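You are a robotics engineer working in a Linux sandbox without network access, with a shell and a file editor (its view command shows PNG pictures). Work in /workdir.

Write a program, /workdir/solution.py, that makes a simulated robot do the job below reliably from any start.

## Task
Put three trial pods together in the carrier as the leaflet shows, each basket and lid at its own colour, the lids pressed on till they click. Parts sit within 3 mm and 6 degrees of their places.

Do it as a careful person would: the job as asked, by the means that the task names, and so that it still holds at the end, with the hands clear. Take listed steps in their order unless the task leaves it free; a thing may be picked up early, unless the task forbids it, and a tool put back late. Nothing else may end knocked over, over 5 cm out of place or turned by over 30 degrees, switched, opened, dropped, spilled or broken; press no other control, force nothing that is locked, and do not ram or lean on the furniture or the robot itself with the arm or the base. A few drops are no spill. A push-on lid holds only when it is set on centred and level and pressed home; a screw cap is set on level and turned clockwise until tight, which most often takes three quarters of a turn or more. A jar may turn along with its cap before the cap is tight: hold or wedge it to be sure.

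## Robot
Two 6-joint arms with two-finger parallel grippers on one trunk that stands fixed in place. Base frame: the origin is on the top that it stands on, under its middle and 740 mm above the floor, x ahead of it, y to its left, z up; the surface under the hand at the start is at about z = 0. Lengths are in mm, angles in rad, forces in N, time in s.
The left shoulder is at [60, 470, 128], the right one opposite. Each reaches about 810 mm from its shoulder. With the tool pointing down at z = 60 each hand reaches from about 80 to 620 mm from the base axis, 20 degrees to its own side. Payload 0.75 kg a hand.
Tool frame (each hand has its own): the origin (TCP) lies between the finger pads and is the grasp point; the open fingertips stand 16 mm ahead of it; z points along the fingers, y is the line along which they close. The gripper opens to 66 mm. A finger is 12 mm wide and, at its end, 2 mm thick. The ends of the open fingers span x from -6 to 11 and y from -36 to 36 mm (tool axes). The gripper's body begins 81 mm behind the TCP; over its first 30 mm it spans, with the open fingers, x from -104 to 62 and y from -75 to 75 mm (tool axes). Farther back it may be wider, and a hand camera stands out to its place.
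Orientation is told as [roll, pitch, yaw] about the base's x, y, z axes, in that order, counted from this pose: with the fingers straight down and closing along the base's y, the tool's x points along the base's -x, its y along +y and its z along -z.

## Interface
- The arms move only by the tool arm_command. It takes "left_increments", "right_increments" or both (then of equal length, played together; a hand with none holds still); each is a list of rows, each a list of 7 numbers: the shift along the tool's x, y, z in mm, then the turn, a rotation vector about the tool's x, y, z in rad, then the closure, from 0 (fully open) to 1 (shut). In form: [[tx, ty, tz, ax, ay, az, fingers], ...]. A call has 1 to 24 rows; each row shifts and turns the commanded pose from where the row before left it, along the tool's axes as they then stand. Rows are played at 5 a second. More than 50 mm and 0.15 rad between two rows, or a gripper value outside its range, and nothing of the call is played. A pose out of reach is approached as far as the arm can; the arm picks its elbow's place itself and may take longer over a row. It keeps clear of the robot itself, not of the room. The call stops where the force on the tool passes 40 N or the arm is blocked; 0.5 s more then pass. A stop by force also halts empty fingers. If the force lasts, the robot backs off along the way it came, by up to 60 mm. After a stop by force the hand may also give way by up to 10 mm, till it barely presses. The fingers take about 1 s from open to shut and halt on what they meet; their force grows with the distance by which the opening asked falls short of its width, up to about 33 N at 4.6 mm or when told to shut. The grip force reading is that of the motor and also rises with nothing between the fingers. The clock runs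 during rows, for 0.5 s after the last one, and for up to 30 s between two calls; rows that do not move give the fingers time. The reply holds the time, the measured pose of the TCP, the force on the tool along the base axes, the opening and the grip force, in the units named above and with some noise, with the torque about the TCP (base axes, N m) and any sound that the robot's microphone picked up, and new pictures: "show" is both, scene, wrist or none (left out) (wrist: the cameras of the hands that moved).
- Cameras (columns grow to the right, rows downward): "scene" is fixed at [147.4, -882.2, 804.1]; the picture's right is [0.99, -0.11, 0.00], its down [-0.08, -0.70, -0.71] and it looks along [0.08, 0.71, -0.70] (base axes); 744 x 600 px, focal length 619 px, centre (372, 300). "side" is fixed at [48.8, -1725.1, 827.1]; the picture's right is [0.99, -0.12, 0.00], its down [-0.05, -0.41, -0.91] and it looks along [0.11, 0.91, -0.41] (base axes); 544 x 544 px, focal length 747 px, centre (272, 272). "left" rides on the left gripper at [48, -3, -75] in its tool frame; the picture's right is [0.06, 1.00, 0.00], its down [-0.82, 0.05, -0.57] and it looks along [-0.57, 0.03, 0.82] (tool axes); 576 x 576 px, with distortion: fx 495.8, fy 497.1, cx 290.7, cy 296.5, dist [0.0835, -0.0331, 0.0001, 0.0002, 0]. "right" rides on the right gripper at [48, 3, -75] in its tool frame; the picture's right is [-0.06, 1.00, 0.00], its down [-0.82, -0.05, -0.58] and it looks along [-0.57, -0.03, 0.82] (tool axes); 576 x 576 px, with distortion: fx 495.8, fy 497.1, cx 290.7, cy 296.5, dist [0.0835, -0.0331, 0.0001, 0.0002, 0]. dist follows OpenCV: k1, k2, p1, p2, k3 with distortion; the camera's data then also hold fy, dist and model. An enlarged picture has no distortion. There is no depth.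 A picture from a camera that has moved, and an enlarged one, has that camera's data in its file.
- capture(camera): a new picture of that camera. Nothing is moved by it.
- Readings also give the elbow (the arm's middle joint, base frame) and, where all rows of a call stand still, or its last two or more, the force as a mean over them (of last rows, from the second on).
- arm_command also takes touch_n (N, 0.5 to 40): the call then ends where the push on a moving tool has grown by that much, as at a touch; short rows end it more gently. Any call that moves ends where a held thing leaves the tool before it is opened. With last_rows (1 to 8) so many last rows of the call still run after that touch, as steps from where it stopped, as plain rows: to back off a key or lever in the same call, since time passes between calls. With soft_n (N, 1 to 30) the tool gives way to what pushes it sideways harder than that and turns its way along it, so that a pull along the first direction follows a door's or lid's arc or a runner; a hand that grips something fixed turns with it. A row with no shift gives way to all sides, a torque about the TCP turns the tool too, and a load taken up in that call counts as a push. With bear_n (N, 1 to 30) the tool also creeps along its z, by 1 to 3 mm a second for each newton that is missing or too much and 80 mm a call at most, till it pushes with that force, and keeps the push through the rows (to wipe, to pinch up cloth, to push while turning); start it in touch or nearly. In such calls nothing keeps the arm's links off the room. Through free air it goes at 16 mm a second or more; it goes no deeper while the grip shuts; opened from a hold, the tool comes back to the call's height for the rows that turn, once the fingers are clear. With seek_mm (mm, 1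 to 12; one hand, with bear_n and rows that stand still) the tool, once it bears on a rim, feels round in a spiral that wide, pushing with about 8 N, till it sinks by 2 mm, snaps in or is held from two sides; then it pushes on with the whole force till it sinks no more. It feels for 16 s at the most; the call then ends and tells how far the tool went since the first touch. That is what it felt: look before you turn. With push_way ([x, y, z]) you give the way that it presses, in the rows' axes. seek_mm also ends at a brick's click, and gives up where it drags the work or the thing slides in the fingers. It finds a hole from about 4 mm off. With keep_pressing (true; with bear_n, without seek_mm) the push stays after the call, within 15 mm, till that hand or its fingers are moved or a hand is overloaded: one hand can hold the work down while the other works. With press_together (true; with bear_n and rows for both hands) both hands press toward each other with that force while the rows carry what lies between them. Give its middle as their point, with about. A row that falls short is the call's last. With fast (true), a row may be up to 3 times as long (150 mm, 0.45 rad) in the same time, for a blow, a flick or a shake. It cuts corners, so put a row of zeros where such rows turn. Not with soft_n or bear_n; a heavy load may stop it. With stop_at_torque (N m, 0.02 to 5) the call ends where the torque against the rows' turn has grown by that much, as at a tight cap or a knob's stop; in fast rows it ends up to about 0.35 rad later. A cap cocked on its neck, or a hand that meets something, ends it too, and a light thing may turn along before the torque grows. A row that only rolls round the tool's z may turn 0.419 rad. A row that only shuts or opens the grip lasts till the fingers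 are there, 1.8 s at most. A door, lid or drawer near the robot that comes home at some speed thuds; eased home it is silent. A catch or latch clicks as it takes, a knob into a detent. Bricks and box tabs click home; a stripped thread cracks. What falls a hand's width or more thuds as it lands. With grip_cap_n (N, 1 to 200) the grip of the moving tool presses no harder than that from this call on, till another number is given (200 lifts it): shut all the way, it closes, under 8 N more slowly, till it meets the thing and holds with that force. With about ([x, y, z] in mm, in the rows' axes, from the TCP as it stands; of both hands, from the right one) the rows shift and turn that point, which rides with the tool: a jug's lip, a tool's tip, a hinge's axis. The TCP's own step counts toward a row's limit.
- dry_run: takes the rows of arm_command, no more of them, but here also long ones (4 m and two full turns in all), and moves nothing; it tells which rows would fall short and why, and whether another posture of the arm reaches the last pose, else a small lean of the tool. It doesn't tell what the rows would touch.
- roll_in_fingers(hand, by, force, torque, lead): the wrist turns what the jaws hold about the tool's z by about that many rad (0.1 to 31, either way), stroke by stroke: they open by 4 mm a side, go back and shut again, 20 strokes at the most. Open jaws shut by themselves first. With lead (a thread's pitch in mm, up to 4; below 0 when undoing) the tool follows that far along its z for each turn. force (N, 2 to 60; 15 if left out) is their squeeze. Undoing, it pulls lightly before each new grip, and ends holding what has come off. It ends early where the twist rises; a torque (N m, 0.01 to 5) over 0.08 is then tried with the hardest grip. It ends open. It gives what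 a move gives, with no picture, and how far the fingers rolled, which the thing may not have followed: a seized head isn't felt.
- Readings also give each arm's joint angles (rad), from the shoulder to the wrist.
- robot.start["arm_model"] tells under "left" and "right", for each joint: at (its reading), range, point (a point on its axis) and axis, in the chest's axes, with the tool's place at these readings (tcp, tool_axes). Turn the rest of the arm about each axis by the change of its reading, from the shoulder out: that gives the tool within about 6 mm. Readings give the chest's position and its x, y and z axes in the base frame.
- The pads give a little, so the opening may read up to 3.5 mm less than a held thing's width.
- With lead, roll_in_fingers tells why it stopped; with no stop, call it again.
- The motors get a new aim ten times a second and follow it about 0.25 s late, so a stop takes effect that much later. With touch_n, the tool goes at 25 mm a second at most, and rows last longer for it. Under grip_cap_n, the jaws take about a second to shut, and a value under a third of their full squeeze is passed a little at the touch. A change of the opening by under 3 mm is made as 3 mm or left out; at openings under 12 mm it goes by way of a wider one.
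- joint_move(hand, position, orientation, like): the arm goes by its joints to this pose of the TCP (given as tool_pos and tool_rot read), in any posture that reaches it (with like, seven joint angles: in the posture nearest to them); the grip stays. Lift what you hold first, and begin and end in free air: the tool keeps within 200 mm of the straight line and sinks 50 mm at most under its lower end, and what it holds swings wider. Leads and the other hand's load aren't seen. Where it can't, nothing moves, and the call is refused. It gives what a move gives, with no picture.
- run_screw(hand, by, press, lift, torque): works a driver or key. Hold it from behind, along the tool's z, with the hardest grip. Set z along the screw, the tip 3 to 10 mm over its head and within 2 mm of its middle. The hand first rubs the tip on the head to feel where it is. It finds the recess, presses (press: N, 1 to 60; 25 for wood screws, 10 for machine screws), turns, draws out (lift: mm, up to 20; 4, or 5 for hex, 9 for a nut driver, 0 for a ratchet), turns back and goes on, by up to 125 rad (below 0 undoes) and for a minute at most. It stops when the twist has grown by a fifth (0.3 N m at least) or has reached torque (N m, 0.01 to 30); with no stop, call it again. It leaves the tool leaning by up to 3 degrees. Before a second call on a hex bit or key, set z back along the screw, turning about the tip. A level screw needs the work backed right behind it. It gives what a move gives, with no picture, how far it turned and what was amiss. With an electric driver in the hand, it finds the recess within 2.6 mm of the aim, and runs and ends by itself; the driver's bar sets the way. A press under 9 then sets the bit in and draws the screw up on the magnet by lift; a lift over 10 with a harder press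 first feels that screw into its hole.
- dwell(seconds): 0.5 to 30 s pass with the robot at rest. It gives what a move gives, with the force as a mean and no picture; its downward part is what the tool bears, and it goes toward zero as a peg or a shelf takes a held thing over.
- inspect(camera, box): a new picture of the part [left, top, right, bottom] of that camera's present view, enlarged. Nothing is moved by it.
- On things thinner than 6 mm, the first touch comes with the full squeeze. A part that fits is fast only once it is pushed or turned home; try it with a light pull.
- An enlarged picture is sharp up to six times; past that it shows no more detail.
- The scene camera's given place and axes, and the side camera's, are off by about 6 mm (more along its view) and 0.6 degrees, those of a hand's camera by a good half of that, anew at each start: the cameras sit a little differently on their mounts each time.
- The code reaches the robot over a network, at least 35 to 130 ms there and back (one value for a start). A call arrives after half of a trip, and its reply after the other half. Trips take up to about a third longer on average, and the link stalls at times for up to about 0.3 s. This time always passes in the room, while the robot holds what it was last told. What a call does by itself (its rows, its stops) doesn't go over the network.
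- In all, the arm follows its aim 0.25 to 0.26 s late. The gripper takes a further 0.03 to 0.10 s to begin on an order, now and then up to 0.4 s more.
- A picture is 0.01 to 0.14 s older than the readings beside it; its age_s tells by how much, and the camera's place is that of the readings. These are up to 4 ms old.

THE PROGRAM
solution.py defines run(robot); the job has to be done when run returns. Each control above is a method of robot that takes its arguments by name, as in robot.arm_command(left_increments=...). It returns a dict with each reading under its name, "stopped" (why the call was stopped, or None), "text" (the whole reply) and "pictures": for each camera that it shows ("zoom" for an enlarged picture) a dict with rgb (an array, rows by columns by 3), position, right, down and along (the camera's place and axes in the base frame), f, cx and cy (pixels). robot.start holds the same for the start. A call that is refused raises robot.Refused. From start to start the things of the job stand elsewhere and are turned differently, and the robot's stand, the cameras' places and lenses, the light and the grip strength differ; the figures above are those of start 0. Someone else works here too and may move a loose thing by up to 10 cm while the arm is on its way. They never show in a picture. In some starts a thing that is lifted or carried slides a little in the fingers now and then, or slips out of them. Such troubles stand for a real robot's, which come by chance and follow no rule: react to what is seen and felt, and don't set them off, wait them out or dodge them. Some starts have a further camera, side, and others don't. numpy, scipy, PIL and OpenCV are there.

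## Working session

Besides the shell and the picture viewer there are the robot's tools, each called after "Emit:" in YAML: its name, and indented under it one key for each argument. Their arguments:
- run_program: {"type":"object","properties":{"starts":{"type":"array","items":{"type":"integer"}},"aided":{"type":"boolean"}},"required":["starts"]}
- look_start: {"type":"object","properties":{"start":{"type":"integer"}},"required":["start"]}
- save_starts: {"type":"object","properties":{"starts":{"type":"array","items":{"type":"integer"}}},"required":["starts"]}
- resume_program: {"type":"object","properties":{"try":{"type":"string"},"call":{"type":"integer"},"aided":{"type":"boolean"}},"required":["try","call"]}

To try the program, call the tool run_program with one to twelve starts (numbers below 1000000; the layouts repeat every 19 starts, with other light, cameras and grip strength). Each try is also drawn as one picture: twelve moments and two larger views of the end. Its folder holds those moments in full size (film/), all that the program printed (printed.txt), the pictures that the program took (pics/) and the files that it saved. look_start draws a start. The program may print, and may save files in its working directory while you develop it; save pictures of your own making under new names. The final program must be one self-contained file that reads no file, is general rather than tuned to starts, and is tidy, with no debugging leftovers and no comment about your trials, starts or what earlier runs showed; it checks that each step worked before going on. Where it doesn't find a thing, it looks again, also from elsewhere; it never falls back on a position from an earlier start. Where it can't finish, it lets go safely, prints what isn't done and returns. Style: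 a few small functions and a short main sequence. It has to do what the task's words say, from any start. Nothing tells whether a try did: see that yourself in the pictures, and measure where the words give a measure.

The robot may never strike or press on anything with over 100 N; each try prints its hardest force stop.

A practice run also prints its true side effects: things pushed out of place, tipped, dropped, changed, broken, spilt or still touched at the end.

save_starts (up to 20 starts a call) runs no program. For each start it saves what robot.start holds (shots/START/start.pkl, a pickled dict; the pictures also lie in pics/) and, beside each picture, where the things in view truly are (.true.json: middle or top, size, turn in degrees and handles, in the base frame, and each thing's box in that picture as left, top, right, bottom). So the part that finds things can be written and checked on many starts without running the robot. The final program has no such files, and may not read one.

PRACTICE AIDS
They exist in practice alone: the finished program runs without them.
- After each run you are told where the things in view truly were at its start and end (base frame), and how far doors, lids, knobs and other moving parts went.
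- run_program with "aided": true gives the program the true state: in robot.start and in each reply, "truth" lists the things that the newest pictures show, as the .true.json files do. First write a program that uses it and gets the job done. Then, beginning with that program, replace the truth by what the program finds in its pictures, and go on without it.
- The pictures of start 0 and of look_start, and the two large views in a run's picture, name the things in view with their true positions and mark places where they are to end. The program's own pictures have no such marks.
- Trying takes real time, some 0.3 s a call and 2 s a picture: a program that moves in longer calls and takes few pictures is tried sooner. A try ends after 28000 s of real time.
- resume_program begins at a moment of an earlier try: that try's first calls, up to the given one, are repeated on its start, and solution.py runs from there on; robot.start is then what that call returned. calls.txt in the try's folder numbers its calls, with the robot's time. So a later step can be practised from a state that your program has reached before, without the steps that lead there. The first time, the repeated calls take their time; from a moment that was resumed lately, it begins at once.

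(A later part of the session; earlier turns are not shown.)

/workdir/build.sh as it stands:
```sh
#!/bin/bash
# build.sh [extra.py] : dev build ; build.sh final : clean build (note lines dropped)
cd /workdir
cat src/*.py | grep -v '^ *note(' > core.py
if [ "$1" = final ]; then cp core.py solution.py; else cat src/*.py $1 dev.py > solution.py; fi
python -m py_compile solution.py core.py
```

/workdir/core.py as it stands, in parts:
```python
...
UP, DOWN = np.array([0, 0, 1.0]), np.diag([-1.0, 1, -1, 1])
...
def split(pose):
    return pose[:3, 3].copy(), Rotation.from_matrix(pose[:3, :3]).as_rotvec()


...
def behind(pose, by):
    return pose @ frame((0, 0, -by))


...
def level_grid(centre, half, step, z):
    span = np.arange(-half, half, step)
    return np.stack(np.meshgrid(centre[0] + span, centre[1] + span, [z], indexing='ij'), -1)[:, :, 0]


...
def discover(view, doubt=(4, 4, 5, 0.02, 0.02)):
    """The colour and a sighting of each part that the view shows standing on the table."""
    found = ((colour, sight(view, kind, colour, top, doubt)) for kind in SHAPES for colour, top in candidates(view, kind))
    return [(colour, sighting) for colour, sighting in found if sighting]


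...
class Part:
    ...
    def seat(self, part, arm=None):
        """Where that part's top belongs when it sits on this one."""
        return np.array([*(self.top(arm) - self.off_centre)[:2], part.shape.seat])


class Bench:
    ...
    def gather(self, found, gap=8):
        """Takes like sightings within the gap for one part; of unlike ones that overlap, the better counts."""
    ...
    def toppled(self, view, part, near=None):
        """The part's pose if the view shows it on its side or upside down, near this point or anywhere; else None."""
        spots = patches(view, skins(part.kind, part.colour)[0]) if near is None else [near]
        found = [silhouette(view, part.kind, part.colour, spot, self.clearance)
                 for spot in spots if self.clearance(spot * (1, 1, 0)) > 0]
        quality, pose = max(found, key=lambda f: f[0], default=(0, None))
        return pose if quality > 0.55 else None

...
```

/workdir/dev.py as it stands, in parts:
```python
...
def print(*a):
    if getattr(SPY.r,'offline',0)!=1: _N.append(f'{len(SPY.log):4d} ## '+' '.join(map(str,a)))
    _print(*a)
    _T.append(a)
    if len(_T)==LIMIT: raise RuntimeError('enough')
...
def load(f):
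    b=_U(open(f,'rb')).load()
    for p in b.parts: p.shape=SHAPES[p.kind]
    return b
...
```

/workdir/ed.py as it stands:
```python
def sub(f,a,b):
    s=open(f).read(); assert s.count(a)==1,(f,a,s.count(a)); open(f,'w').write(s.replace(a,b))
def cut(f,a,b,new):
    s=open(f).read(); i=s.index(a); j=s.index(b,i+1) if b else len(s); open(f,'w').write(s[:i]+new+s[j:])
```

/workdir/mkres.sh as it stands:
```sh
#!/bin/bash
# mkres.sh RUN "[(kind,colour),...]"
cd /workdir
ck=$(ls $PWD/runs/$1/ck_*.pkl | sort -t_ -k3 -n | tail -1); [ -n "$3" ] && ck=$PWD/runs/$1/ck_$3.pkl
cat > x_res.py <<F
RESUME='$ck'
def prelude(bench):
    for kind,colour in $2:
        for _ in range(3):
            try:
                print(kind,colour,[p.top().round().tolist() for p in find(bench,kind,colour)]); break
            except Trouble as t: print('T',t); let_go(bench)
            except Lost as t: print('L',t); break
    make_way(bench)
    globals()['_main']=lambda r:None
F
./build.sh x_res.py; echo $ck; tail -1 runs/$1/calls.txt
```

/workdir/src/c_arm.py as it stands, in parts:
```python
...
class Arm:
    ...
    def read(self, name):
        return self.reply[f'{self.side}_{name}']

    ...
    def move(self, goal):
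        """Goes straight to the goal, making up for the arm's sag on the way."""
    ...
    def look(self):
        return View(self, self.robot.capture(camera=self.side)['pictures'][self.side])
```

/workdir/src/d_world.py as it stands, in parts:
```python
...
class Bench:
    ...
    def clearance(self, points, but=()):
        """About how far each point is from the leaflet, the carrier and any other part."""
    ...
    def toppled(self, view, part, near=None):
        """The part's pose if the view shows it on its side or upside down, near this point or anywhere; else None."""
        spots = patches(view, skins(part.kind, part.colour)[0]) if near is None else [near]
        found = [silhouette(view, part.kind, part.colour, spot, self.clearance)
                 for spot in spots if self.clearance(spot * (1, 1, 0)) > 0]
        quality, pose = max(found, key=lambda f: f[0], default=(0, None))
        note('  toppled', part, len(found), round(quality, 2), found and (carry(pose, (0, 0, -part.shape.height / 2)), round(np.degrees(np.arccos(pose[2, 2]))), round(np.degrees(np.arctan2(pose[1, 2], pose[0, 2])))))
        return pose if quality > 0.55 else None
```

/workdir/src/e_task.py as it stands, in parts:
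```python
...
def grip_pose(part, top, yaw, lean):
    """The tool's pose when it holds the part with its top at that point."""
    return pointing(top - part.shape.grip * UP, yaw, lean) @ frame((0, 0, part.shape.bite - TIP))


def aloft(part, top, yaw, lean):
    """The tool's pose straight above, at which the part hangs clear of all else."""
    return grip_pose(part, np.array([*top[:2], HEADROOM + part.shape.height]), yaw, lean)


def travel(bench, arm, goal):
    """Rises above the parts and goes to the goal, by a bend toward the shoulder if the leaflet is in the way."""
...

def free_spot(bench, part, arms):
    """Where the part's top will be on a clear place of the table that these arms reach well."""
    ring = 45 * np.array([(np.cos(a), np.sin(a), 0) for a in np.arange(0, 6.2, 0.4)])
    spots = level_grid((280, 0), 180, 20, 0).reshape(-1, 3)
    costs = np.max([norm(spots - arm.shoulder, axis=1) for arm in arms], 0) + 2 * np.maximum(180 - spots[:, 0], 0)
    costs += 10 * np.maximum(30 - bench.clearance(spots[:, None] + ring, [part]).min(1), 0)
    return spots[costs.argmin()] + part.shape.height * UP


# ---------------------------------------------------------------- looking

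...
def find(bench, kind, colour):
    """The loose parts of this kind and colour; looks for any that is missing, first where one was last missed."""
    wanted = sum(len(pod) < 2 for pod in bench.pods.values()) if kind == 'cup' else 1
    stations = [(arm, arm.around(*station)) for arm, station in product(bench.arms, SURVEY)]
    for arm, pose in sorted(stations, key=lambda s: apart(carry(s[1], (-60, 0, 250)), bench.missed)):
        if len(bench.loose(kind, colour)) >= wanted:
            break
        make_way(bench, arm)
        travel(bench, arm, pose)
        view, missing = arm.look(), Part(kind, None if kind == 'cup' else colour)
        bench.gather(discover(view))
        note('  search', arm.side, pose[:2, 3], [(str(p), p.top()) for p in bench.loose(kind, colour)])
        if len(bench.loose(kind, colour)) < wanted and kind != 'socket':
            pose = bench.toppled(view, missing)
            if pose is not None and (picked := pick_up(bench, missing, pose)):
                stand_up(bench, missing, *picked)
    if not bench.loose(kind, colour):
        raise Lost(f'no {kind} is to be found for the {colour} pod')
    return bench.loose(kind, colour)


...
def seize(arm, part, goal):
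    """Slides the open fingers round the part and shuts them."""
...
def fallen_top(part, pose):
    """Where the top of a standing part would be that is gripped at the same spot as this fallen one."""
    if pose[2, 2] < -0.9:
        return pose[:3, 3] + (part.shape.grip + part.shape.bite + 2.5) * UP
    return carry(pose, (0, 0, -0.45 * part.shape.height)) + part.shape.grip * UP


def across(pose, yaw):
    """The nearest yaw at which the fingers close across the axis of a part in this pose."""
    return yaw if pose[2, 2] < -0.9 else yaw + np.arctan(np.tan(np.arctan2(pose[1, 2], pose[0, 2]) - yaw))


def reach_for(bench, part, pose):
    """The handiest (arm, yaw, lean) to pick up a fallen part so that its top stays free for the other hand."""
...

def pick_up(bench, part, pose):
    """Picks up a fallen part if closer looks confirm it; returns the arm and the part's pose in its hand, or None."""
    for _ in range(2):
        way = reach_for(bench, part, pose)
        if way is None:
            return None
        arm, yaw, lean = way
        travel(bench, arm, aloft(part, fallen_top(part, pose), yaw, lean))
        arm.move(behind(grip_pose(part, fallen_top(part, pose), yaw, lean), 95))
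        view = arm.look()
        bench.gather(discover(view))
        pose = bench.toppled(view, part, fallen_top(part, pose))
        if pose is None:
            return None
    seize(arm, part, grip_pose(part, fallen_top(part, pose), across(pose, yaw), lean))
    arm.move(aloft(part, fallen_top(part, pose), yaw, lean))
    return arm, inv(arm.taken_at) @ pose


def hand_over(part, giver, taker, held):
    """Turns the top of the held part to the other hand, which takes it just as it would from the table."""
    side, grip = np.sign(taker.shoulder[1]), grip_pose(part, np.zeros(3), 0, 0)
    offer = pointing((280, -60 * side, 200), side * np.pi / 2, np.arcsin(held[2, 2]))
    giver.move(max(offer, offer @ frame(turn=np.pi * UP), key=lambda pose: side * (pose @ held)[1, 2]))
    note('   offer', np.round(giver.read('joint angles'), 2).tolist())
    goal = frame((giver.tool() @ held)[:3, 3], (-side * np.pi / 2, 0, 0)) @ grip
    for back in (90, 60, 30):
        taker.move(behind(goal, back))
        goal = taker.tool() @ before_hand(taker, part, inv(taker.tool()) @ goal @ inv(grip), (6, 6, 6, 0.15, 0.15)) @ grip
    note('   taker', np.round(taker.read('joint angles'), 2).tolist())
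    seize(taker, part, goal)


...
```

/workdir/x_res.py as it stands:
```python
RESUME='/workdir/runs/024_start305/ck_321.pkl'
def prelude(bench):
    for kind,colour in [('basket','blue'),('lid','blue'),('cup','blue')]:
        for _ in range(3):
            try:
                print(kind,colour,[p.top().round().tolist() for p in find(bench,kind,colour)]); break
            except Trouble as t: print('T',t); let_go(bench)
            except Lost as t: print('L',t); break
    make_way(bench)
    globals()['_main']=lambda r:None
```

```bash
cd /workdir && cat > nn.sh <<'E'
r=$(ls -d /workdir/runs/* | tail -1); grep -v -E "search|toppled.* 0 0 |unloaded" $r/notes.txt | sed 's/  */ /g' | cut -c1-150 | head -${1:-90}
E
bash nn.sh
```

```text
 11 toppled blue basket 2 0.82 (([ 137.9, -367.1, 20.5]), 180, 30)
 15 reach blue basket [ 137.9 -367.1 15.5] right lean 0.0 turn 0.0 0.0
 19 toppled blue basket 1 0.86 (([ 137.5, -363.8, 20.5]), 180, 8)
 21 reach blue basket [ 137.5 -363.8 15.5] right lean 0.0 turn 0.3 0.3
 24 toppled blue basket 1 0.86 (([ 137.5, -363.4, 20.5]), 180, 22)
 36 approach 12 left -0.4 [0.4 0.2 0. ] push 2.3 2.6
 37 grip 46.4
 38 ## T the right arm stopped: stopped in row 4 (right hand): the held thing left the tool; the commanded pose is now the measured one
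 49 toppled blue basket 2 0.78 (([ 149.6, -328.2, 20.5]), 180, 10)
 53 reach blue basket [ 149.6 -328.2 15.5] right lean 0.0 turn 0.0 0.0
 57 toppled blue basket 1 0.86 (([ 148.6, -326.1, 20.5]), 180, 9)
 58 reach blue basket [ 148.6 -326.1 15.5] right lean 0.0 turn 0.0 0.0
 61 toppled blue basket 1 0.86 (([ 149.3, -326.3, 20.5]), 180, 30)
 66 approach 5 left 0.6 [-0.5 0.4 0. ] push 1.9 2.4
 67 grip 45.8
 68 ## The blue basket has fallen over; standing it up
 74 offer [0.76, 0.13, 0.0, 2.26, 2.2, 1.05, 0.55]
 78 held [1.7 3.8 1.6] [-0.5 1.2 0. ] 0.96 65.6
 80 held [ 0.3 0.3 -0.4] [ 0.1 -0.3 0. ] 0.95 65.6
 82 held [-0.1 -0.1 -0.1] [-0.1 -0.1 -0. ] 0.96 65.6
 82 taker [0.88, 0.27, 0.0, 2.05, 2.23, 1.0, -0.9]
 90 approach 8 left 0.1 [ 0.5 -0. -0.4] push 0.08544851400461553 3.7743566582120858
 91 grip 45.4
 103 held [-0.3 -0.1 -0.1] [ 0.1 -0.1 -0. ] 1.0 45.4
 105 approach 2 left 27.6 [-0.4 -5. 0. ] push 13.5 2.1
 106 held [-0.7 -0.4 1.7] [ 4. 0.7 -0. ] 1.0 45.4
 112 approach 6 left -1.4 [-0.5 -0.1 0. ] push 3.6 13.5
 112 approach 0 left 0.6 [-0.5 -0.1 0. ] push 3.6 3.6
 117 look blue basket 70 (([185.8, 160.7, 41. ]), (42.2), ([ 1.1, -0.1]), (1.0))
 117 ## basket blue [[186.0, 161.0, 41.0]]
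 131 toppled blue lid 1 0.91 (([ 107.9, -126.4, 8. ]), 180, 39)
 135 reach blue lid [ 107.9 -126.4 14.5] right lean 0.0 turn 0.0 0.0
 140 toppled blue lid 1 0.91 (([ 107.7, -125.5, 8. ]), 180, 12)
 141 reach blue lid [ 107.7 -125.5 14.5] right lean 0.0 turn 0.0 0.0
 144 toppled blue lid 1 0.91 (([ 107.3, -124.9, 8. ]), 180, 2)
 150 approach 6 left -0.7 [-0.7 0.6 0. ] push 2.5 2.3
 151 grip 54.1
 152 ## The blue lid has fallen over; standing it up
 158 offer [0.76, 0.12, 0.0, 2.26, 2.19, 1.06, -2.57]
 162 held [2.2 2.9 2.9] [ 0.2 0.8 -0. ] 0.94 65.6
 164 held [ 0.2 -0.5 0. ] [-0.3 -0.4 -0. ] 0.93 65.6
 166 held [0.4 0.1 0.1] [ 0.4 0.2 -0. ] 0.96 65.6
 166 taker [0.88, 0.27, 0.0, 2.05, 2.24, 0.98, -0.9]
 171 approach 5 left -0.2 [ 1.4 -0. 0.6] push 2.7877403366805997 4.474203266402662
 172 grip 53.8
 183 held [-1.3 -0.1 0.9] [-0.1 -0.9 -0. ] 1.0 53.8
 188 approach 5 left 0.7 [-0.2 0.2 0. ] push 1.4 3.1
 189 held [0. 0. 0.] [-0. 0.1 -0. ] 0.95 53.8
 192 approach 3 left -1.6 [-0.2 0.5 0. ] push 6.0 2.7
 192 approach 0 left 0.4 [-0.2 0.5 0. ] push 6.0 6.0
 197 look blue lid 70 (([300.9, 160.8, 16. ]), (16.0), ([0.8, 0.5]), (0.89))
 197 ## lid blue [[301.0, 161.0, 16.0]]
 204 toppled empty cup 4 0.89 (([233.9, 168.3, 21.3]), 81, 74)
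 208 reach empty cup [234.5 170.5 22.7] left lean 0.0 turn -0.8 24.5
 213 toppled empty cup 1 0.7 (([232.6, 165.1, 21.5]), 180, 26)
 214 reach empty cup [232.6 165.1 17.5] left lean 0.0 turn 1.2 1.3
 219 toppled empty cup 1 0.82 (([232.8, 167.4, 21.3]), 81, 73)
 224 approach 5 left 0.6 [0.3 0.1 0. ] push 1.6 2.3
 225 grip 37.8
 227 ## The empty cup has fallen over; standing it up
 232 offer [1.12, 0.52, 0.0, 0.93, -0.09, 1.84, -0.41]
 236 held [-1.6 1.5 0.6] [ 0.3 4.2 -0. ] 0.91 65.9
 238 held [ 0.3 0.3 -0.2] [-1. 0.6 -0. ] 0.91 65.9
 240 held [-0.2 -0. 0.1] [ 0. -1.3 0. ] 0.97 65.9
 240 taker [0.85, 0.28, 0.0, 2.0, 2.14, 0.98, -0.92]
 252 approach 12 left -0.1 [-0.2 -0. -0.5] push 1.852852345242584 6.308428680370796
 253 grip 44.8
 264 held [ 1.5 -0.4 0.3] [ 1. -3.2 -0. ] 0.91 43.8
 271 approach 7 left -0.2 [-0.6 -0.2 0. ] push 1.3 2
 272 held [ 0.1 -0. -0.2] [ 0.1 -0.3 -0. ] 0.88 43.8
 275 approach 3 left 0.6 [-0.2 0.7 0. ] push 1.1 2.2
 277 approach 2 left -0.3 [-0.2 0.4 0. ] push 1.9 2
 282 look empty cup 70 (([ 159.3, -179.1, 45. ]), (44.6), ([-0.4, -0.3]), (1.0))
 294 ## cup blue [[159.0, -179.0, 45.0], [361.0, 123.0, 45.0], [376.0, 226.0, 45.0]]
```

```bash
cd /workdir && python - <<'E'
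from ed import *
T='src/e_task.py'
cut(T,"def pick_up(","def hand_over(",'''def pick_up(bench, part, pose):
    """Picks up a fallen part once a close look confirms its pose; returns the arm and its pose in the hand, or None."""
    for _ in range(3):
        way = pose is not None and reach_for(bench, part, pose)
        if not way:
            break
        (arm, yaw, lean), axis, top = way, pose[:3, 2], fallen_top(part, pose)
        travel(bench, arm, aloft(part, top, yaw, lean))
        arm.move(behind(grip_pose(part, top, yaw, lean), 95))
        view = arm.look()
        bench.gather(discover(view))
        pose = bench.toppled(view, part, top)
        if pose is not None and pose[:3, 2] @ axis > 0.97:
            seize(arm, part, grip_pose(part, fallen_top(part, pose), across(pose, yaw), lean))
            arm.move(aloft(part, top, yaw, lean))
            return arm, inv(arm.taken_at) @ pose


''')
sub(T,"""            pose = bench.toppled(view, missing)
            if pose is not None and (picked := pick_up(bench, missing, pose)):
""","""            if picked := pick_up(bench, missing, bench.toppled(view, missing)):
""")
E
./mkres.sh 024_start301 "[('basket','blue'),('lid','blue'),('cup','blue'),('lid','teal'),('basket','teal')]"
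```

```text
/workdir/runs/024_start301/ck_324.pkl
310 450.4 s arm_command
```

Emit:
resume_program:
  try: "024_start301"
  call: 310
  aided: true

```text
start 301: the program ran to its end; ended at 1354 s after 516 calls; force stops 0; side effects: none; picture: runs/029_start301/film.png
truly, at the start (base frame, mm): empty pod cup middle [115.0, 52.0, 22.0], turned 43.0 degrees; teal filter basket middle [503.0, -218.0, 21.0], turned 157.0 degrees; empty pod cup middle [447.0, 232.0, 22.0], turned -41.0 degrees; brown filter basket middle [452.0, -291.0, 21.0], turned 177.0 degrees; empty pod cup middle [353.0, 243.0, 22.0], turned 137.0 degrees; blue filter basket middle [322.0, -188.0, 21.0], turned 68.0 degrees; teal pod lid middle [303.0, -281.0, 8.0], turned 163.0 degrees; brown pod lid middle [272.0, -34.0, 8.0], turned -97.0 degrees; blue pod lid middle [164.0, -70.0, 8.0], turned 58.0 degrees; pod leaflet middle [672.0, -65.0, 133.0], turned -89.0 degrees
truly, at the end (base frame, mm): empty pod cup middle [176.0, -180.0, 22.0], turned -158.0 degrees; teal filter basket middle [393.0, -304.0, 20.0], turned 1.0 degrees; empty pod cup middle [479.0, 243.0, 22.0], turned -66.0 degrees; brown filter basket middle [443.0, -301.0, 21.0], turned -137.0 degrees; empty pod cup middle [361.0, 226.0, 22.0], turned 130.0 degrees; blue filter basket middle [178.0, 158.0, 21.0], turned 39.0 degrees; teal pod lid middle [178.0, 156.0, 35.0], turned 167.0 degrees; brown pod lid middle [300.0, 23.0, 8.0], turned -98.0 degrees; blue pod lid middle [176.0, 60.0, 8.0], turned 4.0 degrees
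The blue basket has fallen over; standing it up
basket blue [[180.0, 159.0, 41.0]]
The blue lid has fallen over; standing it up
lid blue [[180.0, 60.0, 16.0]]
The empty cup has fallen over; standing it up
cup blue [[180.0, -180.0, 45.0], [363.0, 226.0, 45.0], [481.0, 244.0, 45.0]]
The teal lid has fallen over; standing it up
T the teal lid does not stand where it was put
L no lid is to be found for the teal pod
L no basket is to be found for the teal pod
```

```bash
cd /workdir && sed -i 's/search|toppled.\* 0 0 |unloaded/search|toppled.* 0 0 |unloaded|approach [0-9] left -?[01]\\.|held \\[ ?-?0\\.[0-9]* +-?0\\.[0-9]* +-?0\\./' nn.sh && bash nn.sh; ./mkres.sh 024_start303 "[('basket','brown'),('basket','teal'),('lid','brown'),('lid','teal'),('lid','blue'),('cup','blue')]"
```

```text
 11 toppled blue basket 3 0.54 (([ 213.1, -287.5, 20.5]), 76, 32)
 22 toppled blue basket 1 0.33 (([ 395. , -299.7, 20.5]), 76, -153)
 29 toppled blue basket 1 0.54 (([ 211.5, -286. , 20.5]), 76, 41)
 42 toppled blue basket 1 0.78 (([ 213.1, -287.5, 20.5]), 76, 41)
 43 reach blue basket [ 214.6 -286.2 25. ] right lean 0.0 turn -0.15 0.0
 46 toppled blue basket 1 0.79 (([ 212.2, -287.6, 20.5]), 76, 41)
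 53 grip 43.7
 54 ## The blue basket has fallen over; standing it up
 59 offer [1.13, 0.59, 0.0, 0.82, -0.15, 1.96, -0.48]
 63 held [-1.1 3.7 2. ] [-0.5 8.5 -0. ] 0.98 65.9
 67 taker [0.83, 0.36, 0.0, 1.93, 2.0, 1.14, -0.85]
 72 grip 45.4
 86 held [-1.2 -0.1 0.5] [-0.4 0.1 0. ] 1.0 45.4
 101 look blue basket 70 (([180.2, 159.3, 41. ]), (41.7), ([ 0.7, -0.1]), (0.99))
 101 ## basket blue [[180.0, 159.0, 41.0]]
 115 toppled blue lid 1 0.87 (([ 153.5, -119.6, 8. ]), 180, 10)
 119 reach blue lid [ 153.5 -119.6 14.5] right lean 0.0 turn 0.0 0.0
 124 toppled blue lid 1 0.9 (([ 153.3, -118.4, 8. ]), 180, 1)
 130 grip 54.0
 131 ## The blue lid has fallen over; standing it up
 138 offer [0.77, 0.11, 0.0, 2.26, 2.13, 1.07, -2.52]
 142 held [ 1.3 -1.2 -3. ] [-0.3 0.5 0. ] 0.97 65.9
 146 taker [0.9, 0.28, 0.0, 2.01, 2.18, 0.99, -0.93]
 152 grip 54.0
 181 look blue lid 70 (([179.7, 60.1, 16. ]), (16.3), ([0.5, 0.4]), (0.91))
 181 ## lid blue [[180.0, 60.0, 16.0]]
 189 toppled empty cup 3 0.79 (([107. , 124.2, 21.3]), 81, 3)
 193 reach empty cup [109.2 124.3 22.7] left lean 0.0 turn 1.47 1.5
 198 toppled empty cup 1 0.76 (([104.2, 119.4, 21.3]), 81, -1)
 205 grip 37.8
 206 ## The empty cup has fallen over; standing it up
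 212 offer [1.13, 0.52, 0.0, 0.91, -0.13, 1.86, -0.48]
 216 held [-3.6 -0.5 -2.9] [0.2 6. 0. ] 0.98 65.9
 220 taker [0.86, 0.3, 0.0, 1.96, 2.06, 1.04, -0.84]
 225 grip 45.1
 236 held [-1.4 -0.2 4.6] [ 4.6 -2.1 0. ] 0.95 42.8
 251 look empty cup 70 (([ 179.8, -180.1, 45. ]), (44.4), ([ 0.1, -0.1]), (1.0))
 251 ## cup blue [[180.0, -180.0, 45.0], [363.0, 226.0, 45.0], [481.0, 244.0, 45.0]]
 267 toppled teal lid 1 0.66 (([ 418.2, -201.3, 8. ]), 180, -10)
 268 reach teal lid [ 418.2 -201.3 14.5] right lean 0.0 turn 0.3 0.3
 272 toppled teal lid 1 0.86 (([ 416.2, -201.3, 8. ]), 180, 6)
 279 grip 54.4
 280 ## The teal lid has fallen over; standing it up
 285 offer [0.77, 0.12, 0.0, 2.26, 2.15, 1.05, -2.54]
 289 held [ 3. -3.4 -2.9] [-1.8 1.7 -0. ] 0.97 65.5
 293 taker [0.88, 0.33, 0.0, 1.99, 2.19, 1.05, -0.96]
 299 grip 54.4
 322 approach 1 left 25.4 [ 2. -4.3 0. ] push 15.7 2
 326 held [-0.6 0. 3.9] [-0.4 0.7 -0. ] 0.85 54.0
 337 approach 1 left 29.2 [ 1.7 -2.4 0. ] push 8.5 2
 355 approach 1 left 28.5 [ 1.8 -5.5 0. ] push 15.0 2
 360 look teal lid 70 False
 360 ## T the teal lid does not stand where it was put
 426 ## L no lid is to be found for the teal pod
 430 toppled teal basket 1 0.65 (([ 395.6, -302.2, 20.5]), 76, -142)
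 434 reach teal basket [ 394.1 -303.4 25. ] right lean 0.0 turn 0.21 5.7
 438 toppled teal basket 1 0.53 (([ 395.5, -304. , 20.5]), 76, -138)
 444 toppled teal basket 2 0.63 (([ 396.8, -302.2, 20.5]), 76, -139)
 448 reach teal basket [ 395.3 -303.5 25. ] right lean 0.0 turn 0.26 6.4
 452 toppled teal basket 1 0.54 (([ 395.3, -304.1, 20.5]), 76, -138)
 506 toppled teal basket 1 0.27 (([ 404.1, -301.6, 20.5]), 76, -52)
 512 toppled teal basket 1 0.08 (([ 405. , -286.8, 20.5]), 76, -36)
 515 ## L no basket is to be found for the teal pod
/workdir/runs/024_start303/ck_318.pkl
314 458.4 s arm_command
```

```bash
cd /workdir && python - <<'E'
from ed import *
T='src/e_task.py'
cut(T,"def free_spot(","# ---------------------------------------------------------------- looking",'''def free_spot(bench, part, arms):
    """Where the part's top will be on a clear place of the table that these arms reach well."""
    spots = level_grid((280, 0), 180, 20, 0).reshape(-1, 3)
    costs = np.max([norm(spots - arm.shoulder, axis=1) for arm in arms], 0) + 2 * np.maximum(180 - spots[:, 0], 0)
    costs += 10 * np.maximum(75 - bench.clearance(spots, [part]), 0)
    return spots[costs.argmin()] + part.shape.height * UP


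''')
sub('src/d_world.py',"return pose if quality > 0.55 else None","return pose if quality > 0.5 else None")
E
./mkres.sh 024_start303 "[('basket','brown'),('basket','teal'),('lid','brown'),('lid','teal'),('lid','blue'),('cup','blue')]"
```

```text
/workdir/runs/024_start303/ck_318.pkl
314 458.4 s arm_command
```

Emit:
resume_program:
  try: "024_start303"
  call: 314
  aided: true

```text
start 303: the program ran to its end; ended at 1443 s after 590 calls; force stops 1, the hardest at 54 N; side effects: none; picture: runs/030_start303/film.png
truly, at the start (base frame, mm): empty pod cup middle [362.0, -88.0, 22.0], turned -15.0 degrees; teal filter basket middle [358.0, -253.0, 21.0], turned -127.0 degrees; empty pod cup middle [391.0, 214.0, 22.0], turned -3.0 degrees; brown filter basket middle [416.0, -355.0, 21.0], turned -171.0 degrees; empty pod cup middle [351.0, 107.0, 22.0], turned -135.0 degrees; blue filter basket middle [130.0, -342.0, 21.0], turned -89.0 degrees; teal pod lid middle [80.0, -235.0, 8.0], turned -57.0 degrees; brown pod lid middle [113.0, 33.0, 8.0], turned 159.0 degrees; blue pod lid middle [78.0, -140.0, 8.0], turned 146.0 degrees; pod leaflet middle [512.0, -89.0, 133.0], turned -90.0 degrees
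truly, at the end (base frame, mm): empty pod cup middle [304.0, -155.0, 28.0], turned -125.0 degrees; teal filter basket middle [274.0, 160.0, 21.0], turned 46.0 degrees; empty pod cup middle [434.0, 161.0, 22.0], turned -35.0 degrees; brown filter basket middle [165.0, 158.0, 21.0], turned 35.0 degrees; empty pod cup middle [111.0, -79.0, 22.0], turned -174.0 degrees; blue filter basket middle [158.0, -286.0, 21.0], turned -83.0 degrees; teal pod lid middle [92.0, 101.0, 8.0], turned -9.0 degrees; brown pod lid middle [103.0, -192.0, 8.0], turned 15.0 degrees; blue pod lid middle [352.0, 118.0, 8.0], turned -150.0 degrees
The brown basket has fallen over; standing it up
basket brown [[179.0, 160.0, 41.0]]
The teal basket has fallen over; standing it up
basket teal [[279.0, 160.0, 41.0]]
The brown lid has fallen over; standing it up
T the right arm stopped: stopped in row 3 (right hand): the force on the tool passed its limit at 54 N (the readings are from after the stop); the commanded pose is now the measured one
lid brown [[120.0, -180.0, 16.0]]
The teal lid has fallen over; standing it up
lid teal [[101.0, 100.0, 16.0]]
The blue lid has fallen over; standing it up
lid blue [[361.0, 117.0, 16.0]]
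The empty cup has fallen over; standing it up
T the empty cup is not seen at the right hand
The empty cup has fallen over; standing it up
cup blue [[120.0, -80.0, 45.0], [443.0, 161.0, 45.0]]
```

```bash
cd /workdir && bash nn.sh 110 | grep -v -E " (offer|taker) \["
```

```text
 4 toppled brown basket 2 0.67 (([ 316.7, -347.1, 20.5]), 76, -52)
 8 reach brown basket [ 318. -348.7 25. ] right lean 0.0 turn -1.34 1.2
 12 toppled brown basket 1 0.86 (([ 335.6, -377. , 20.5]), 180, 22)
 13 reach brown basket [ 335.6 -377. 15.5] right lean 0.0 turn 0.0 0.0
 17 toppled brown basket 1 0.92 (([ 335.4, -378.4, 20.5]), 180, 19)
 24 grip 45.5
 25 ## The brown basket has fallen over; standing it up
 33 held [-1.2 2.3 1.2] [-0.4 -0.3 -0. ] 0.87 65.5
 42 grip 45.2
 54 held [-1. -0.2 0.8] [0.1 0.2 0. ] 0.99 45.2
 70 look brown basket 70 (([179.5, 159.9, 41. ]), (40.8), ([-0.2, 0.2]), (0.91))
 70 ## basket brown [[179.0, 160.0, 41.0]]
 73 toppled teal basket 1 0.67 (([ 295.4, -307.2, 20.5]), 180, 15)
 77 reach teal basket [ 295.4 -307.2 15.5] right lean 0.0 turn 0.0 0.0
 81 toppled teal basket 1 0.83 (([ 296.1, -308.4, 20.5]), 180, 31)
 88 grip 46.1
 89 ## The teal basket has fallen over; standing it up
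 98 held [-0.8 2.1 1. ] [-0.4 -0.2 0. ] 0.93 66.1
 107 grip 46.4
 133 look teal basket 70 (([279.5, 160.1, 41. ]), (41.4), ([0.2, 0.6]), (0.88))
 133 ## basket teal [[279.0, 160.0, 41.0]]
 136 toppled brown lid 1 0.24 (([ 166.3, -275.4, 28. ]), 90, 167)
 143 toppled brown lid 1 0.8 (([109.6, 122.1, 8. ]), 180, -8)
 147 reach brown lid [109.6 122.1 14.5] left lean 0.0 turn -0.6 0.6
 152 toppled brown lid 1 0.85 (([108.6, 120.8, 8. ]), 180, 8)
 159 grip 54.8
 160 ## The brown lid has fallen over; standing it up
 170 held [ 5.4 -3.3 2.3] [-0. -0.5 0. ] 0.93 66.1
 179 grip 54.8
 196 approach 5 left 6.7 [0. 2.2 0. ] push 11.1 2.8
 201 approach 4 left 11.1 [-0.5 1.4 0. ] push 20.5 11.1
 202 approach 1 left 12.4 [1. 3.9 0. ] push 30.2 20.5
 206 held [ 1.8 -0.4 2.8] [ 2.8 11. 0. ] 0.9 54.5
 210 approach 4 left 9.4 [2. 4.4 0. ] push 16.3 6.1
 211 held [1.5 0.6 0.8] [-2.9 9.5 0. ] 0.9 53.9
 217 approach 6 left 11.9 [1.4 1.7 0. ] push 25.0 16.3
 218 ## T the right arm stopped: stopped in row 3 (right hand): the force on the tool passed its limit at 54 N (the readings are from after the stop);
 223 approach 3 left 12.5 [ 0.4 -0.5 0. ] push 13.0 3.1
 224 ## lid brown [[120.0, -180.0, 16.0]]
 232 toppled teal lid 1 0.74 (([ 92.1, -280.7, 8. ]), 180, 14)
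 236 reach teal lid [ 92.1 -280.7 14.5] right lean 0.0 turn -0.9 0.9
 240 toppled teal lid 1 0.88 (([ 90.5, -282.4, 8. ]), 180, 28)
 246 grip 54.5
 247 ## The teal lid has fallen over; standing it up
 256 held [-0.3 2.3 0.2] [-0.3 -0.2 -0. ] 0.94 65.8
 265 grip 54.5
 300 look teal lid 70 (([100.8, 100. , 16. ]), (14.3), ([-0.5, 0.2]), (0.9))
 300 ## lid teal [[101.0, 100.0, 16.0]]
 303 toppled blue lid 1 0.77 (([ 73.1, -193.5, 8. ]), 180, 29)
 307 reach blue lid [ 73.1 -193.5 14.5] right lean 0.0 turn -1.2 1.2
 312 toppled blue lid 1 0.85 (([ 70.7, -193.6, 8. ]), 180, 14)
 319 grip 54.8
 320 ## The blue lid has fallen over; standing it up
 330 held [-1.8 4. 0.4] [ 0.2 -0.6 0. ] 0.97 66.1
 340 grip 54.2
 371 look blue lid 70 (([361.3, 117.4, 16. ]), (17.2), ([-0.3, 0.3]), (0.95))
 371 ## lid blue [[361.0, 117.0, 16.0]]
 375 toppled empty cup 1 0.57 (([ 317.9, -165.3, 21.3]), 81, -33)
 379 reach empty cup [ 319.8 -166.5 22.7] right lean 0.2 turn -1.44 30.8
 387 toppled empty cup 2 0.8 (([237.9, 190.7, 21.3]), 81, 108)
 391 reach empty cup [237.2 192.9 22.7] left lean 0.0 turn -0.25 18.1
 395 toppled empty cup 1 0.58 (([239.3, 188.7, 21.3]), 81, 110)
 401 grip 38.3
 402 ## The empty cup has fallen over; standing it up
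 411 held [12.3 -0.6 -6.5] [21.1 -5.8 0. ] 0.35 66.1
 419 ## T the empty cup is not seen at the right hand
 432 toppled empty cup 1 0.56 (([ 316.9, -164.6, 21.3]), 81, -35)
 436 reach empty cup [ 318.7 -165.9 22.7] right lean 0.2 turn -1.47 31.1
 444 toppled empty cup 1 0.83 (([239.9, 192.1, 21.3]), 81, 109)
 448 reach empty cup [239.2 194.2 22.7] left lean 0.0 turn -0.25 18.0
 452 toppled empty cup 1 0.58 (([240.4, 188.3, 21.3]), 81, 111)
 459 grip 37.7
 460 ## The empty cup has fallen over; standing it up
 469 held [12.1 0.7 -4.3] [10.9 1.8 0. ] 0.49 66.1
 471 held [-1.9 0.7 7. ] [-10.6 2. 0. ] 0.99 66.1
 482 grip 43.8
 494 held [-1.5 -0. 1.1] [-1. -2.3 0. ] 0.97 43.5
 509 look empty cup 70 (([119.7, -79.5, 45. ]), (45.6), ([ 0.2, -0.2]), (1.0))
 515 toppled empty cup 1 0.44 (([ 314.6, -166.4, 21.3]), 81, -43)
 520 toppled empty cup 3 0.47 (([ 315.8, -158.9, 21.3]), 81, -38)
 533 toppled empty cup 2 0.31 (([120.6, -75.9, 21.3]), 81, 77)
 539 toppled empty cup 1 0.01 (([303.2, 24.1, 21.3]), 81, 21)
 544 toppled empty cup 1 0.65 (([ 319.2, -156. , 21.3]), 81, -43)
 545 reach empty cup [ 320.8 -157.5 22.7] right lean 0.0 turn -1.63 25.9
 557 toppled empty cup 1 0.39 (([ 313. , -153.9, 21.3]), 81, -40)
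 570 toppled empty cup 1 0.12 (([183.1, 581.8, 21.3]), 81, -80)
 589 ## cup blue [[120.0, -80.0, 45.0], [443.0, 161.0, 45.0]]
```

```bash
cd /workdir && python - <<'E'
import re,glob,numpy as np
rows=[]
for run in glob.glob('runs/02[125]_*'):
    try: L=open(run+'/notes.txt').read().splitlines()
    except OSError: continue
    kind=None
    for i,l in enumerate(L):
        w=l.split()
        if len(w)>3 and w[1]=='plan': kind=w[3]
        m=re.search(r'approach (\d+) left (\S+) .*push (\S+) (\S+)',l)
        if m: rows.append((run,kind,L[i+1].split()[1],int(m[1]),float(m[2]),float(m[3]),float(m[4])))
print(len(rows))
import collections
G=collections.defaultdict(list)
for r in rows: G[r[1],r[2]].append(r[3:])
for k,v in sorted(G.items()):
    v=np.array(v); print(k,len(v),'left',np.percentile(v[:,1],[0,50,95,100]).round(1),'push',np.percentile(v[:,2],[50,95,100]).round(1),'fric',np.percentile(v[:,3],[50,95,100]).round(1),'short>2:',(v[:,1]>2).sum())
E
cat src/e_task.py | sed -n '/^def put/,/^def press/p'
```

```text
1028
('basket', 'approach') 80 left [-5.6 -0.5  0.5  0.6] push [0.9 2.1 3. ] fric [2.  2.5 2.7] short>2: 0
('basket', 'grip') 81 left [-2.6  0.   0.6  0.7] push [1.8 2.6 2.8] fric [2.4 3.1 3.6] short>2: 0
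('basket', 'held') 81 left [-8.6 -0.4  0.5  4.6] push [1.1 2.3 9.1] fric [2.  2.6 2.7] short>2: 1
('basket', 'look') 36 left [-1.6  0.2  0.6  0.7] push [2.  5.8 6.6] fric [2.2 3.2 5.4] short>2: 0
('basket', 'unloaded') 43 left [-1.5 -0.1  0.7  1.5] push [1.5 6.6 8.3] fric [2.  3.2 6.6] short>2: 0
('cup', 'approach') 83 left [-4.3 -0.9  0.6  0.6] push [1.  2.5 3.1] fric [2.  2.8 3.1] short>2: 0
('cup', 'grip') 83 left [-5.2  0.   0.6  0.7] push [1.  2.6 2.8] fric [2.  3.  3.5] short>2: 0
('cup', 'held') 83 left [-5.   0.   0.6  0.7] push [1.3 2.4 3. ] fric [2.1 3.  3.3] short>2: 0
('cup', 'look') 36 left [-2.  -0.4  0.5  0.7] push [1.9 5.4 6.7] fric [2.  2.8 4.2] short>2: 0
('cup', 'unloaded') 47 left [-2.2 -0.2  0.6  0.6] push [1.5 2.4 2.8] fric [2.  2.9 3.3] short>2: 0
('lid', 'approach') 81 left [-5.4 -0.5  0.6  0.7] push [1.  2.5 4.3] fric [2.  2.7 3.1] short>2: 0
('lid', 'grip') 79 left [-2.9 -0.2  0.7  0.7] push [1.5 2.4 2.9] fric [2.3 2.9 3.6] short>2: 0
('lid', 'held') 83 left [-6.4 -0.4  0.7  5.4] push [1.1 2.6 8.1] fric [2.  2.6 2.9] short>2: 2
('lid', 'look') 36 left [0.  2.  2.7 3.9] push [ 7.9 11.9 12.3] fric [2.  7.  7.8] short>2: 13
('lid', 'press') 53 left [-2.3 -0.2  0.9  2.7] push [2.2 8.1 9.4] fric [2.3 4.7 8.5] short>2: 1
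('lid', 'unloaded') 43 left [1.2 1.8 2.3 3.6] push [ 7.8 14.7 16.2] fric [ 2.   6.9 10.5] short>2: 12
def put(bench, part, grasp, target):
    """Lines the held part up over what it goes on, lowers it till it rests, lets go and looks at it."""
    arm, lean, _, yaw = grasp
    held = inv(grip_pose(part, np.zeros(3), 0, lean))
    below = max([0] + [other.top()[2] for other in bench.parts if other is not part and apart(other.top(), target) < 20])

    def goal(level):
        return frame((*target[:2], level), (0, 0, yaw)) @ inv(held)

    for _ in range(3):
        travel(bench, arm, aloft(part, target, yaw, lean))
        for foot, within in ((below + 8, 1.2), (min(below, SHAPES['cup'].seat) + 2, 0.6)):
            held = before_hand(arm, part, held)
            arm.approach(goal(foot + part.shape.height), within=within)
        if arm.approach(goal(target[2] + (part.shape.release if below else 0)), within=2) < 4.5:
            break
    arm.step([raised(arm.tool(), 0.5 * max(arm.read('ft_force')[2], 0))])
    note('  unloaded', arm.read('ft_force'))
    arm.grip(OPENING)
    bench.moved(part, target)
    arm.move(raised(arm.tool(), 35))
    pose = examine(bench, arm, part, yaw, lean)
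    if pose is None:
        raise bench.lose(part, arm, 'does not stand where it was put')
    return pose


def let_go(bench):
    """Opens the hands; what one still holds is first put back where it was taken."""
    for arm in bench.arms:
        with suppress(Trouble):
            if arm.holds() and norm((arm.tool() - arm.taken_at)[:3, 3]) > 5:
                travel(bench, arm, raised(arm.taken_at, HEADROOM))
                arm.approach(arm.taken_at, within=2)
        if arm.closure:
            arm.grip(OPENING)


def press(bench, lid, grasp):
```

```bash
cd /workdir && python - <<'E'
import pickle
for run,ii in (('022_start213',(191,192,193,277)),('027_start305',(37,38,39)),('028_start305',(38,39))):
    D=pickle.load(open(f'runs/{run}/log.pkl','rb'))['log']
    for i in ii:
        n,k,r=D[i-1]; print(run,i,r['right_tool_pos'],r['right_gripper_width'],r['right_gripper_force'],r.get('heard'),r['stopped'])
E
cat src/e_task.py | sed -n '/^def find/,/^def examine/p'; cat old/notes* 2>/dev/null | head; cat slides.py | head -30
```

```text
022_start213 191 [129.1, -242.1, 42.3] 45.8 12.6 None None
022_start213 192 [128.4, -245.5, 136.1] 30.2 0.1 thud stopped in row 7 (right hand): the held thing left the tool; the commanded pose is now the measured one
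022_start213 193 [128.5, -245.5, 136.1] 66.0 0.1 None None
022_start213 277 [363.3, -410.1, 136.5] 21.6 0.0 None stopped in row 7 (right hand): the held thing left the tool; the commanded pose is now the measured one
027_start305 37 [136.6, -359.3, 22.5] 46.4 15.9 None None
027_start305 38 [136.4, -357.3, 106.3] 29.4 0.1 None stopped in row 4 (right hand): the held thing left the tool; the commanded pose is now the measured one
027_start305 39 [136.0, -357.0, 106.5] 65.3 0.1 None None
028_start305 38 [136.8, -359.1, 108.9] 24.3 0.0 None stopped in row 4 (right hand): the held thing left the tool; the commanded pose is now the measured one
028_start305 39 [136.6, -359.0, 109.0] 65.9 0.0 None None
def find(bench, kind, colour):
    """The loose parts of this kind and colour; looks for any that is missing, first where one was last missed."""
    wanted = sum(len(pod) < 2 for pod in bench.pods.values()) if kind == 'cup' else 1
    stations = [(arm, arm.around(*station)) for arm, station in product(bench.arms, SURVEY)]
    for arm, pose in sorted(stations, key=lambda s: apart(carry(s[1], (-60, 0, 250)), bench.missed)):
        if len(bench.loose(kind, colour)) >= wanted:
            break
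        make_way(bench, arm)
        travel(bench, arm, pose)
        view, missing = arm.look(), Part(kind, None if kind == 'cup' else colour)
        bench.gather(discover(view))
        note('  search', arm.side, pose[:2, 3], [(str(p), p.top()) for p in bench.loose(kind, colour)])
        if len(bench.loose(kind, colour)) < wanted and kind != 'socket':
            if picked := pick_up(bench, missing, bench.toppled(view, missing)):
                stand_up(bench, missing, *picked)
    if not bench.loose(kind, colour):
        raise Lost(f'no {kind} is to be found for the {colour} pod')
    return bench.loose(kind, colour)


def examine(bench, arm, part, yaw, lean, back=70):
"""truth-based displacement of the held part relative to the tool, per call"""
import sys,pickle,numpy as np
from scipy.spatial.transform import Rotation as R
np.set_printoptions(precision=1, suppress=True, linewidth=220)
D0=np.diag([-1,1,-1.])
for run in sys.argv[1:]:
    L=pickle.load(open(run+'/log.pkl','rb'))['log']; prev=None; out=[]
    for i,(n,k,r) in enumerate(L,1):
        if n!='arm_command' or not isinstance(r,dict): continue
        s='left' if 'left_increments' in k else 'right'
        if k[s+'_increments'][-1][6]!=1 or r[s+'_gripper_width']<36: prev=None; continue
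        p=np.array(r[s+'_tool_pos']); M=R.from_euler('xyz',r[s+'_tool_rot']).as_matrix()@D0
        c=[(np.linalg.norm(t['centre']-(p+M[:,2]*12)+np.array([0,0,t['size'][2]/2-4])),t) for t in r.get('truth',[])]
        if prev: c=[x for x in c if x[1]['name']==prev[0]]
        if not c: continue
        d,t=min(c,key=lambda x:x[0])
        if d>35: continue
        q=M.T@(t['centre']-p); F=np.linalg.norm(r[s+'_ft_force'])
        if prev and np.linalg.norm(q-prev[1])>3.2: out.append(f"{i} {t['name']} d {q-prev[1]} tilt {prev[2]}->{t['tilt']} z {t['foot_top_z']} moved {np.linalg.norm(p-prev[3]):.0f} F {F:.0f}")
        prev=(t['name'],q,t['tilt'],p)
    print(run); [print('   ',o) for o in out]
```

```bash
cd /workdir && python - <<'E'
import re,glob,numpy as np,pickle
np.set_printoptions(precision=1,suppress=True,linewidth=200)
num=lambda s:[float(x) for x in re.findall(r'-?\d+\.\d*',s)]
R=[];O={};F=[]
for run in glob.glob('runs/02[125]_*'):
    try: L=open(run+'/notes.txt').read().splitlines()
    except OSError: continue
    for i,l in enumerate(L):
        w=l.split()
        if w[1:2]==['off']:
            v=num(L[i-1]); k=L[i-1].split()[3]; O.setdefault(k,[]).append([np.linalg.norm(num(l)),num(l)[2],np.hypot(*v[4:6]),v[3]]); seat=np.array(v[:3])-num(l)
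        if w[1:2]==['look'] and L[i-1].split()[1]=='press':
            v=num(l)
            if len(v)<6: print(run,l); continue
            R.append([np.linalg.norm(v[:3]-seat),v[2]-seat[2],np.hypot(*v[4:6]),v[3]])
    D=pickle.load(open(run+'/log.pkl','rb'))['log']
    for n,k,r in D:
        if n=='arm_command' and isinstance(r,dict):
            s='left' if 'left_increments' in k else 'right'
            if k[s+'_increments'][-1][6]==1 and r[s+'_gripper_width']>36: F.append(r[s+'_gripper_force'])
print('after press: |off|, dz, tilt, z',len(R)); print(np.percentile(R,[0,50,90,100],axis=0))
for k,v in O.items(): print(k,len(v)); print(np.percentile(v,[0,50,90,100],axis=0))
print('grip force',np.percentile(F,[0,0.1,1,50,100]))
E
```

```text
after press: |off|, dz, tilt, z 53
[[ 0.1  0.   0.1 69.7]
 [ 0.6  0.   0.3 70.7]
 [ 1.   0.   0.5 71. ]
 [ 1.6  0.   1.  71.2]]
cup 81
[[ 0.1  0.   0.  56.3]
 [ 0.6  0.   0.3 59.1]
 [ 1.1  0.   0.5 59.6]
 [ 1.6  0.   0.7 59.9]]
basket 79
[[ 0.   0.   0.1 65.7]
 [ 0.7  0.   0.4 67.8]
 [ 1.4  0.   0.6 68.2]
 [ 2.3  0.   0.9 68.5]]
lid 79
[[ 0.1  0.   0.  70.8]
 [ 0.6  0.   0.4 71.9]
 [ 1.2  0.   0.5 72.2]
 [ 2.6  0.   0.9 72.4]]
grip force [11.3 11.8 12.  13.7 17. ]
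```

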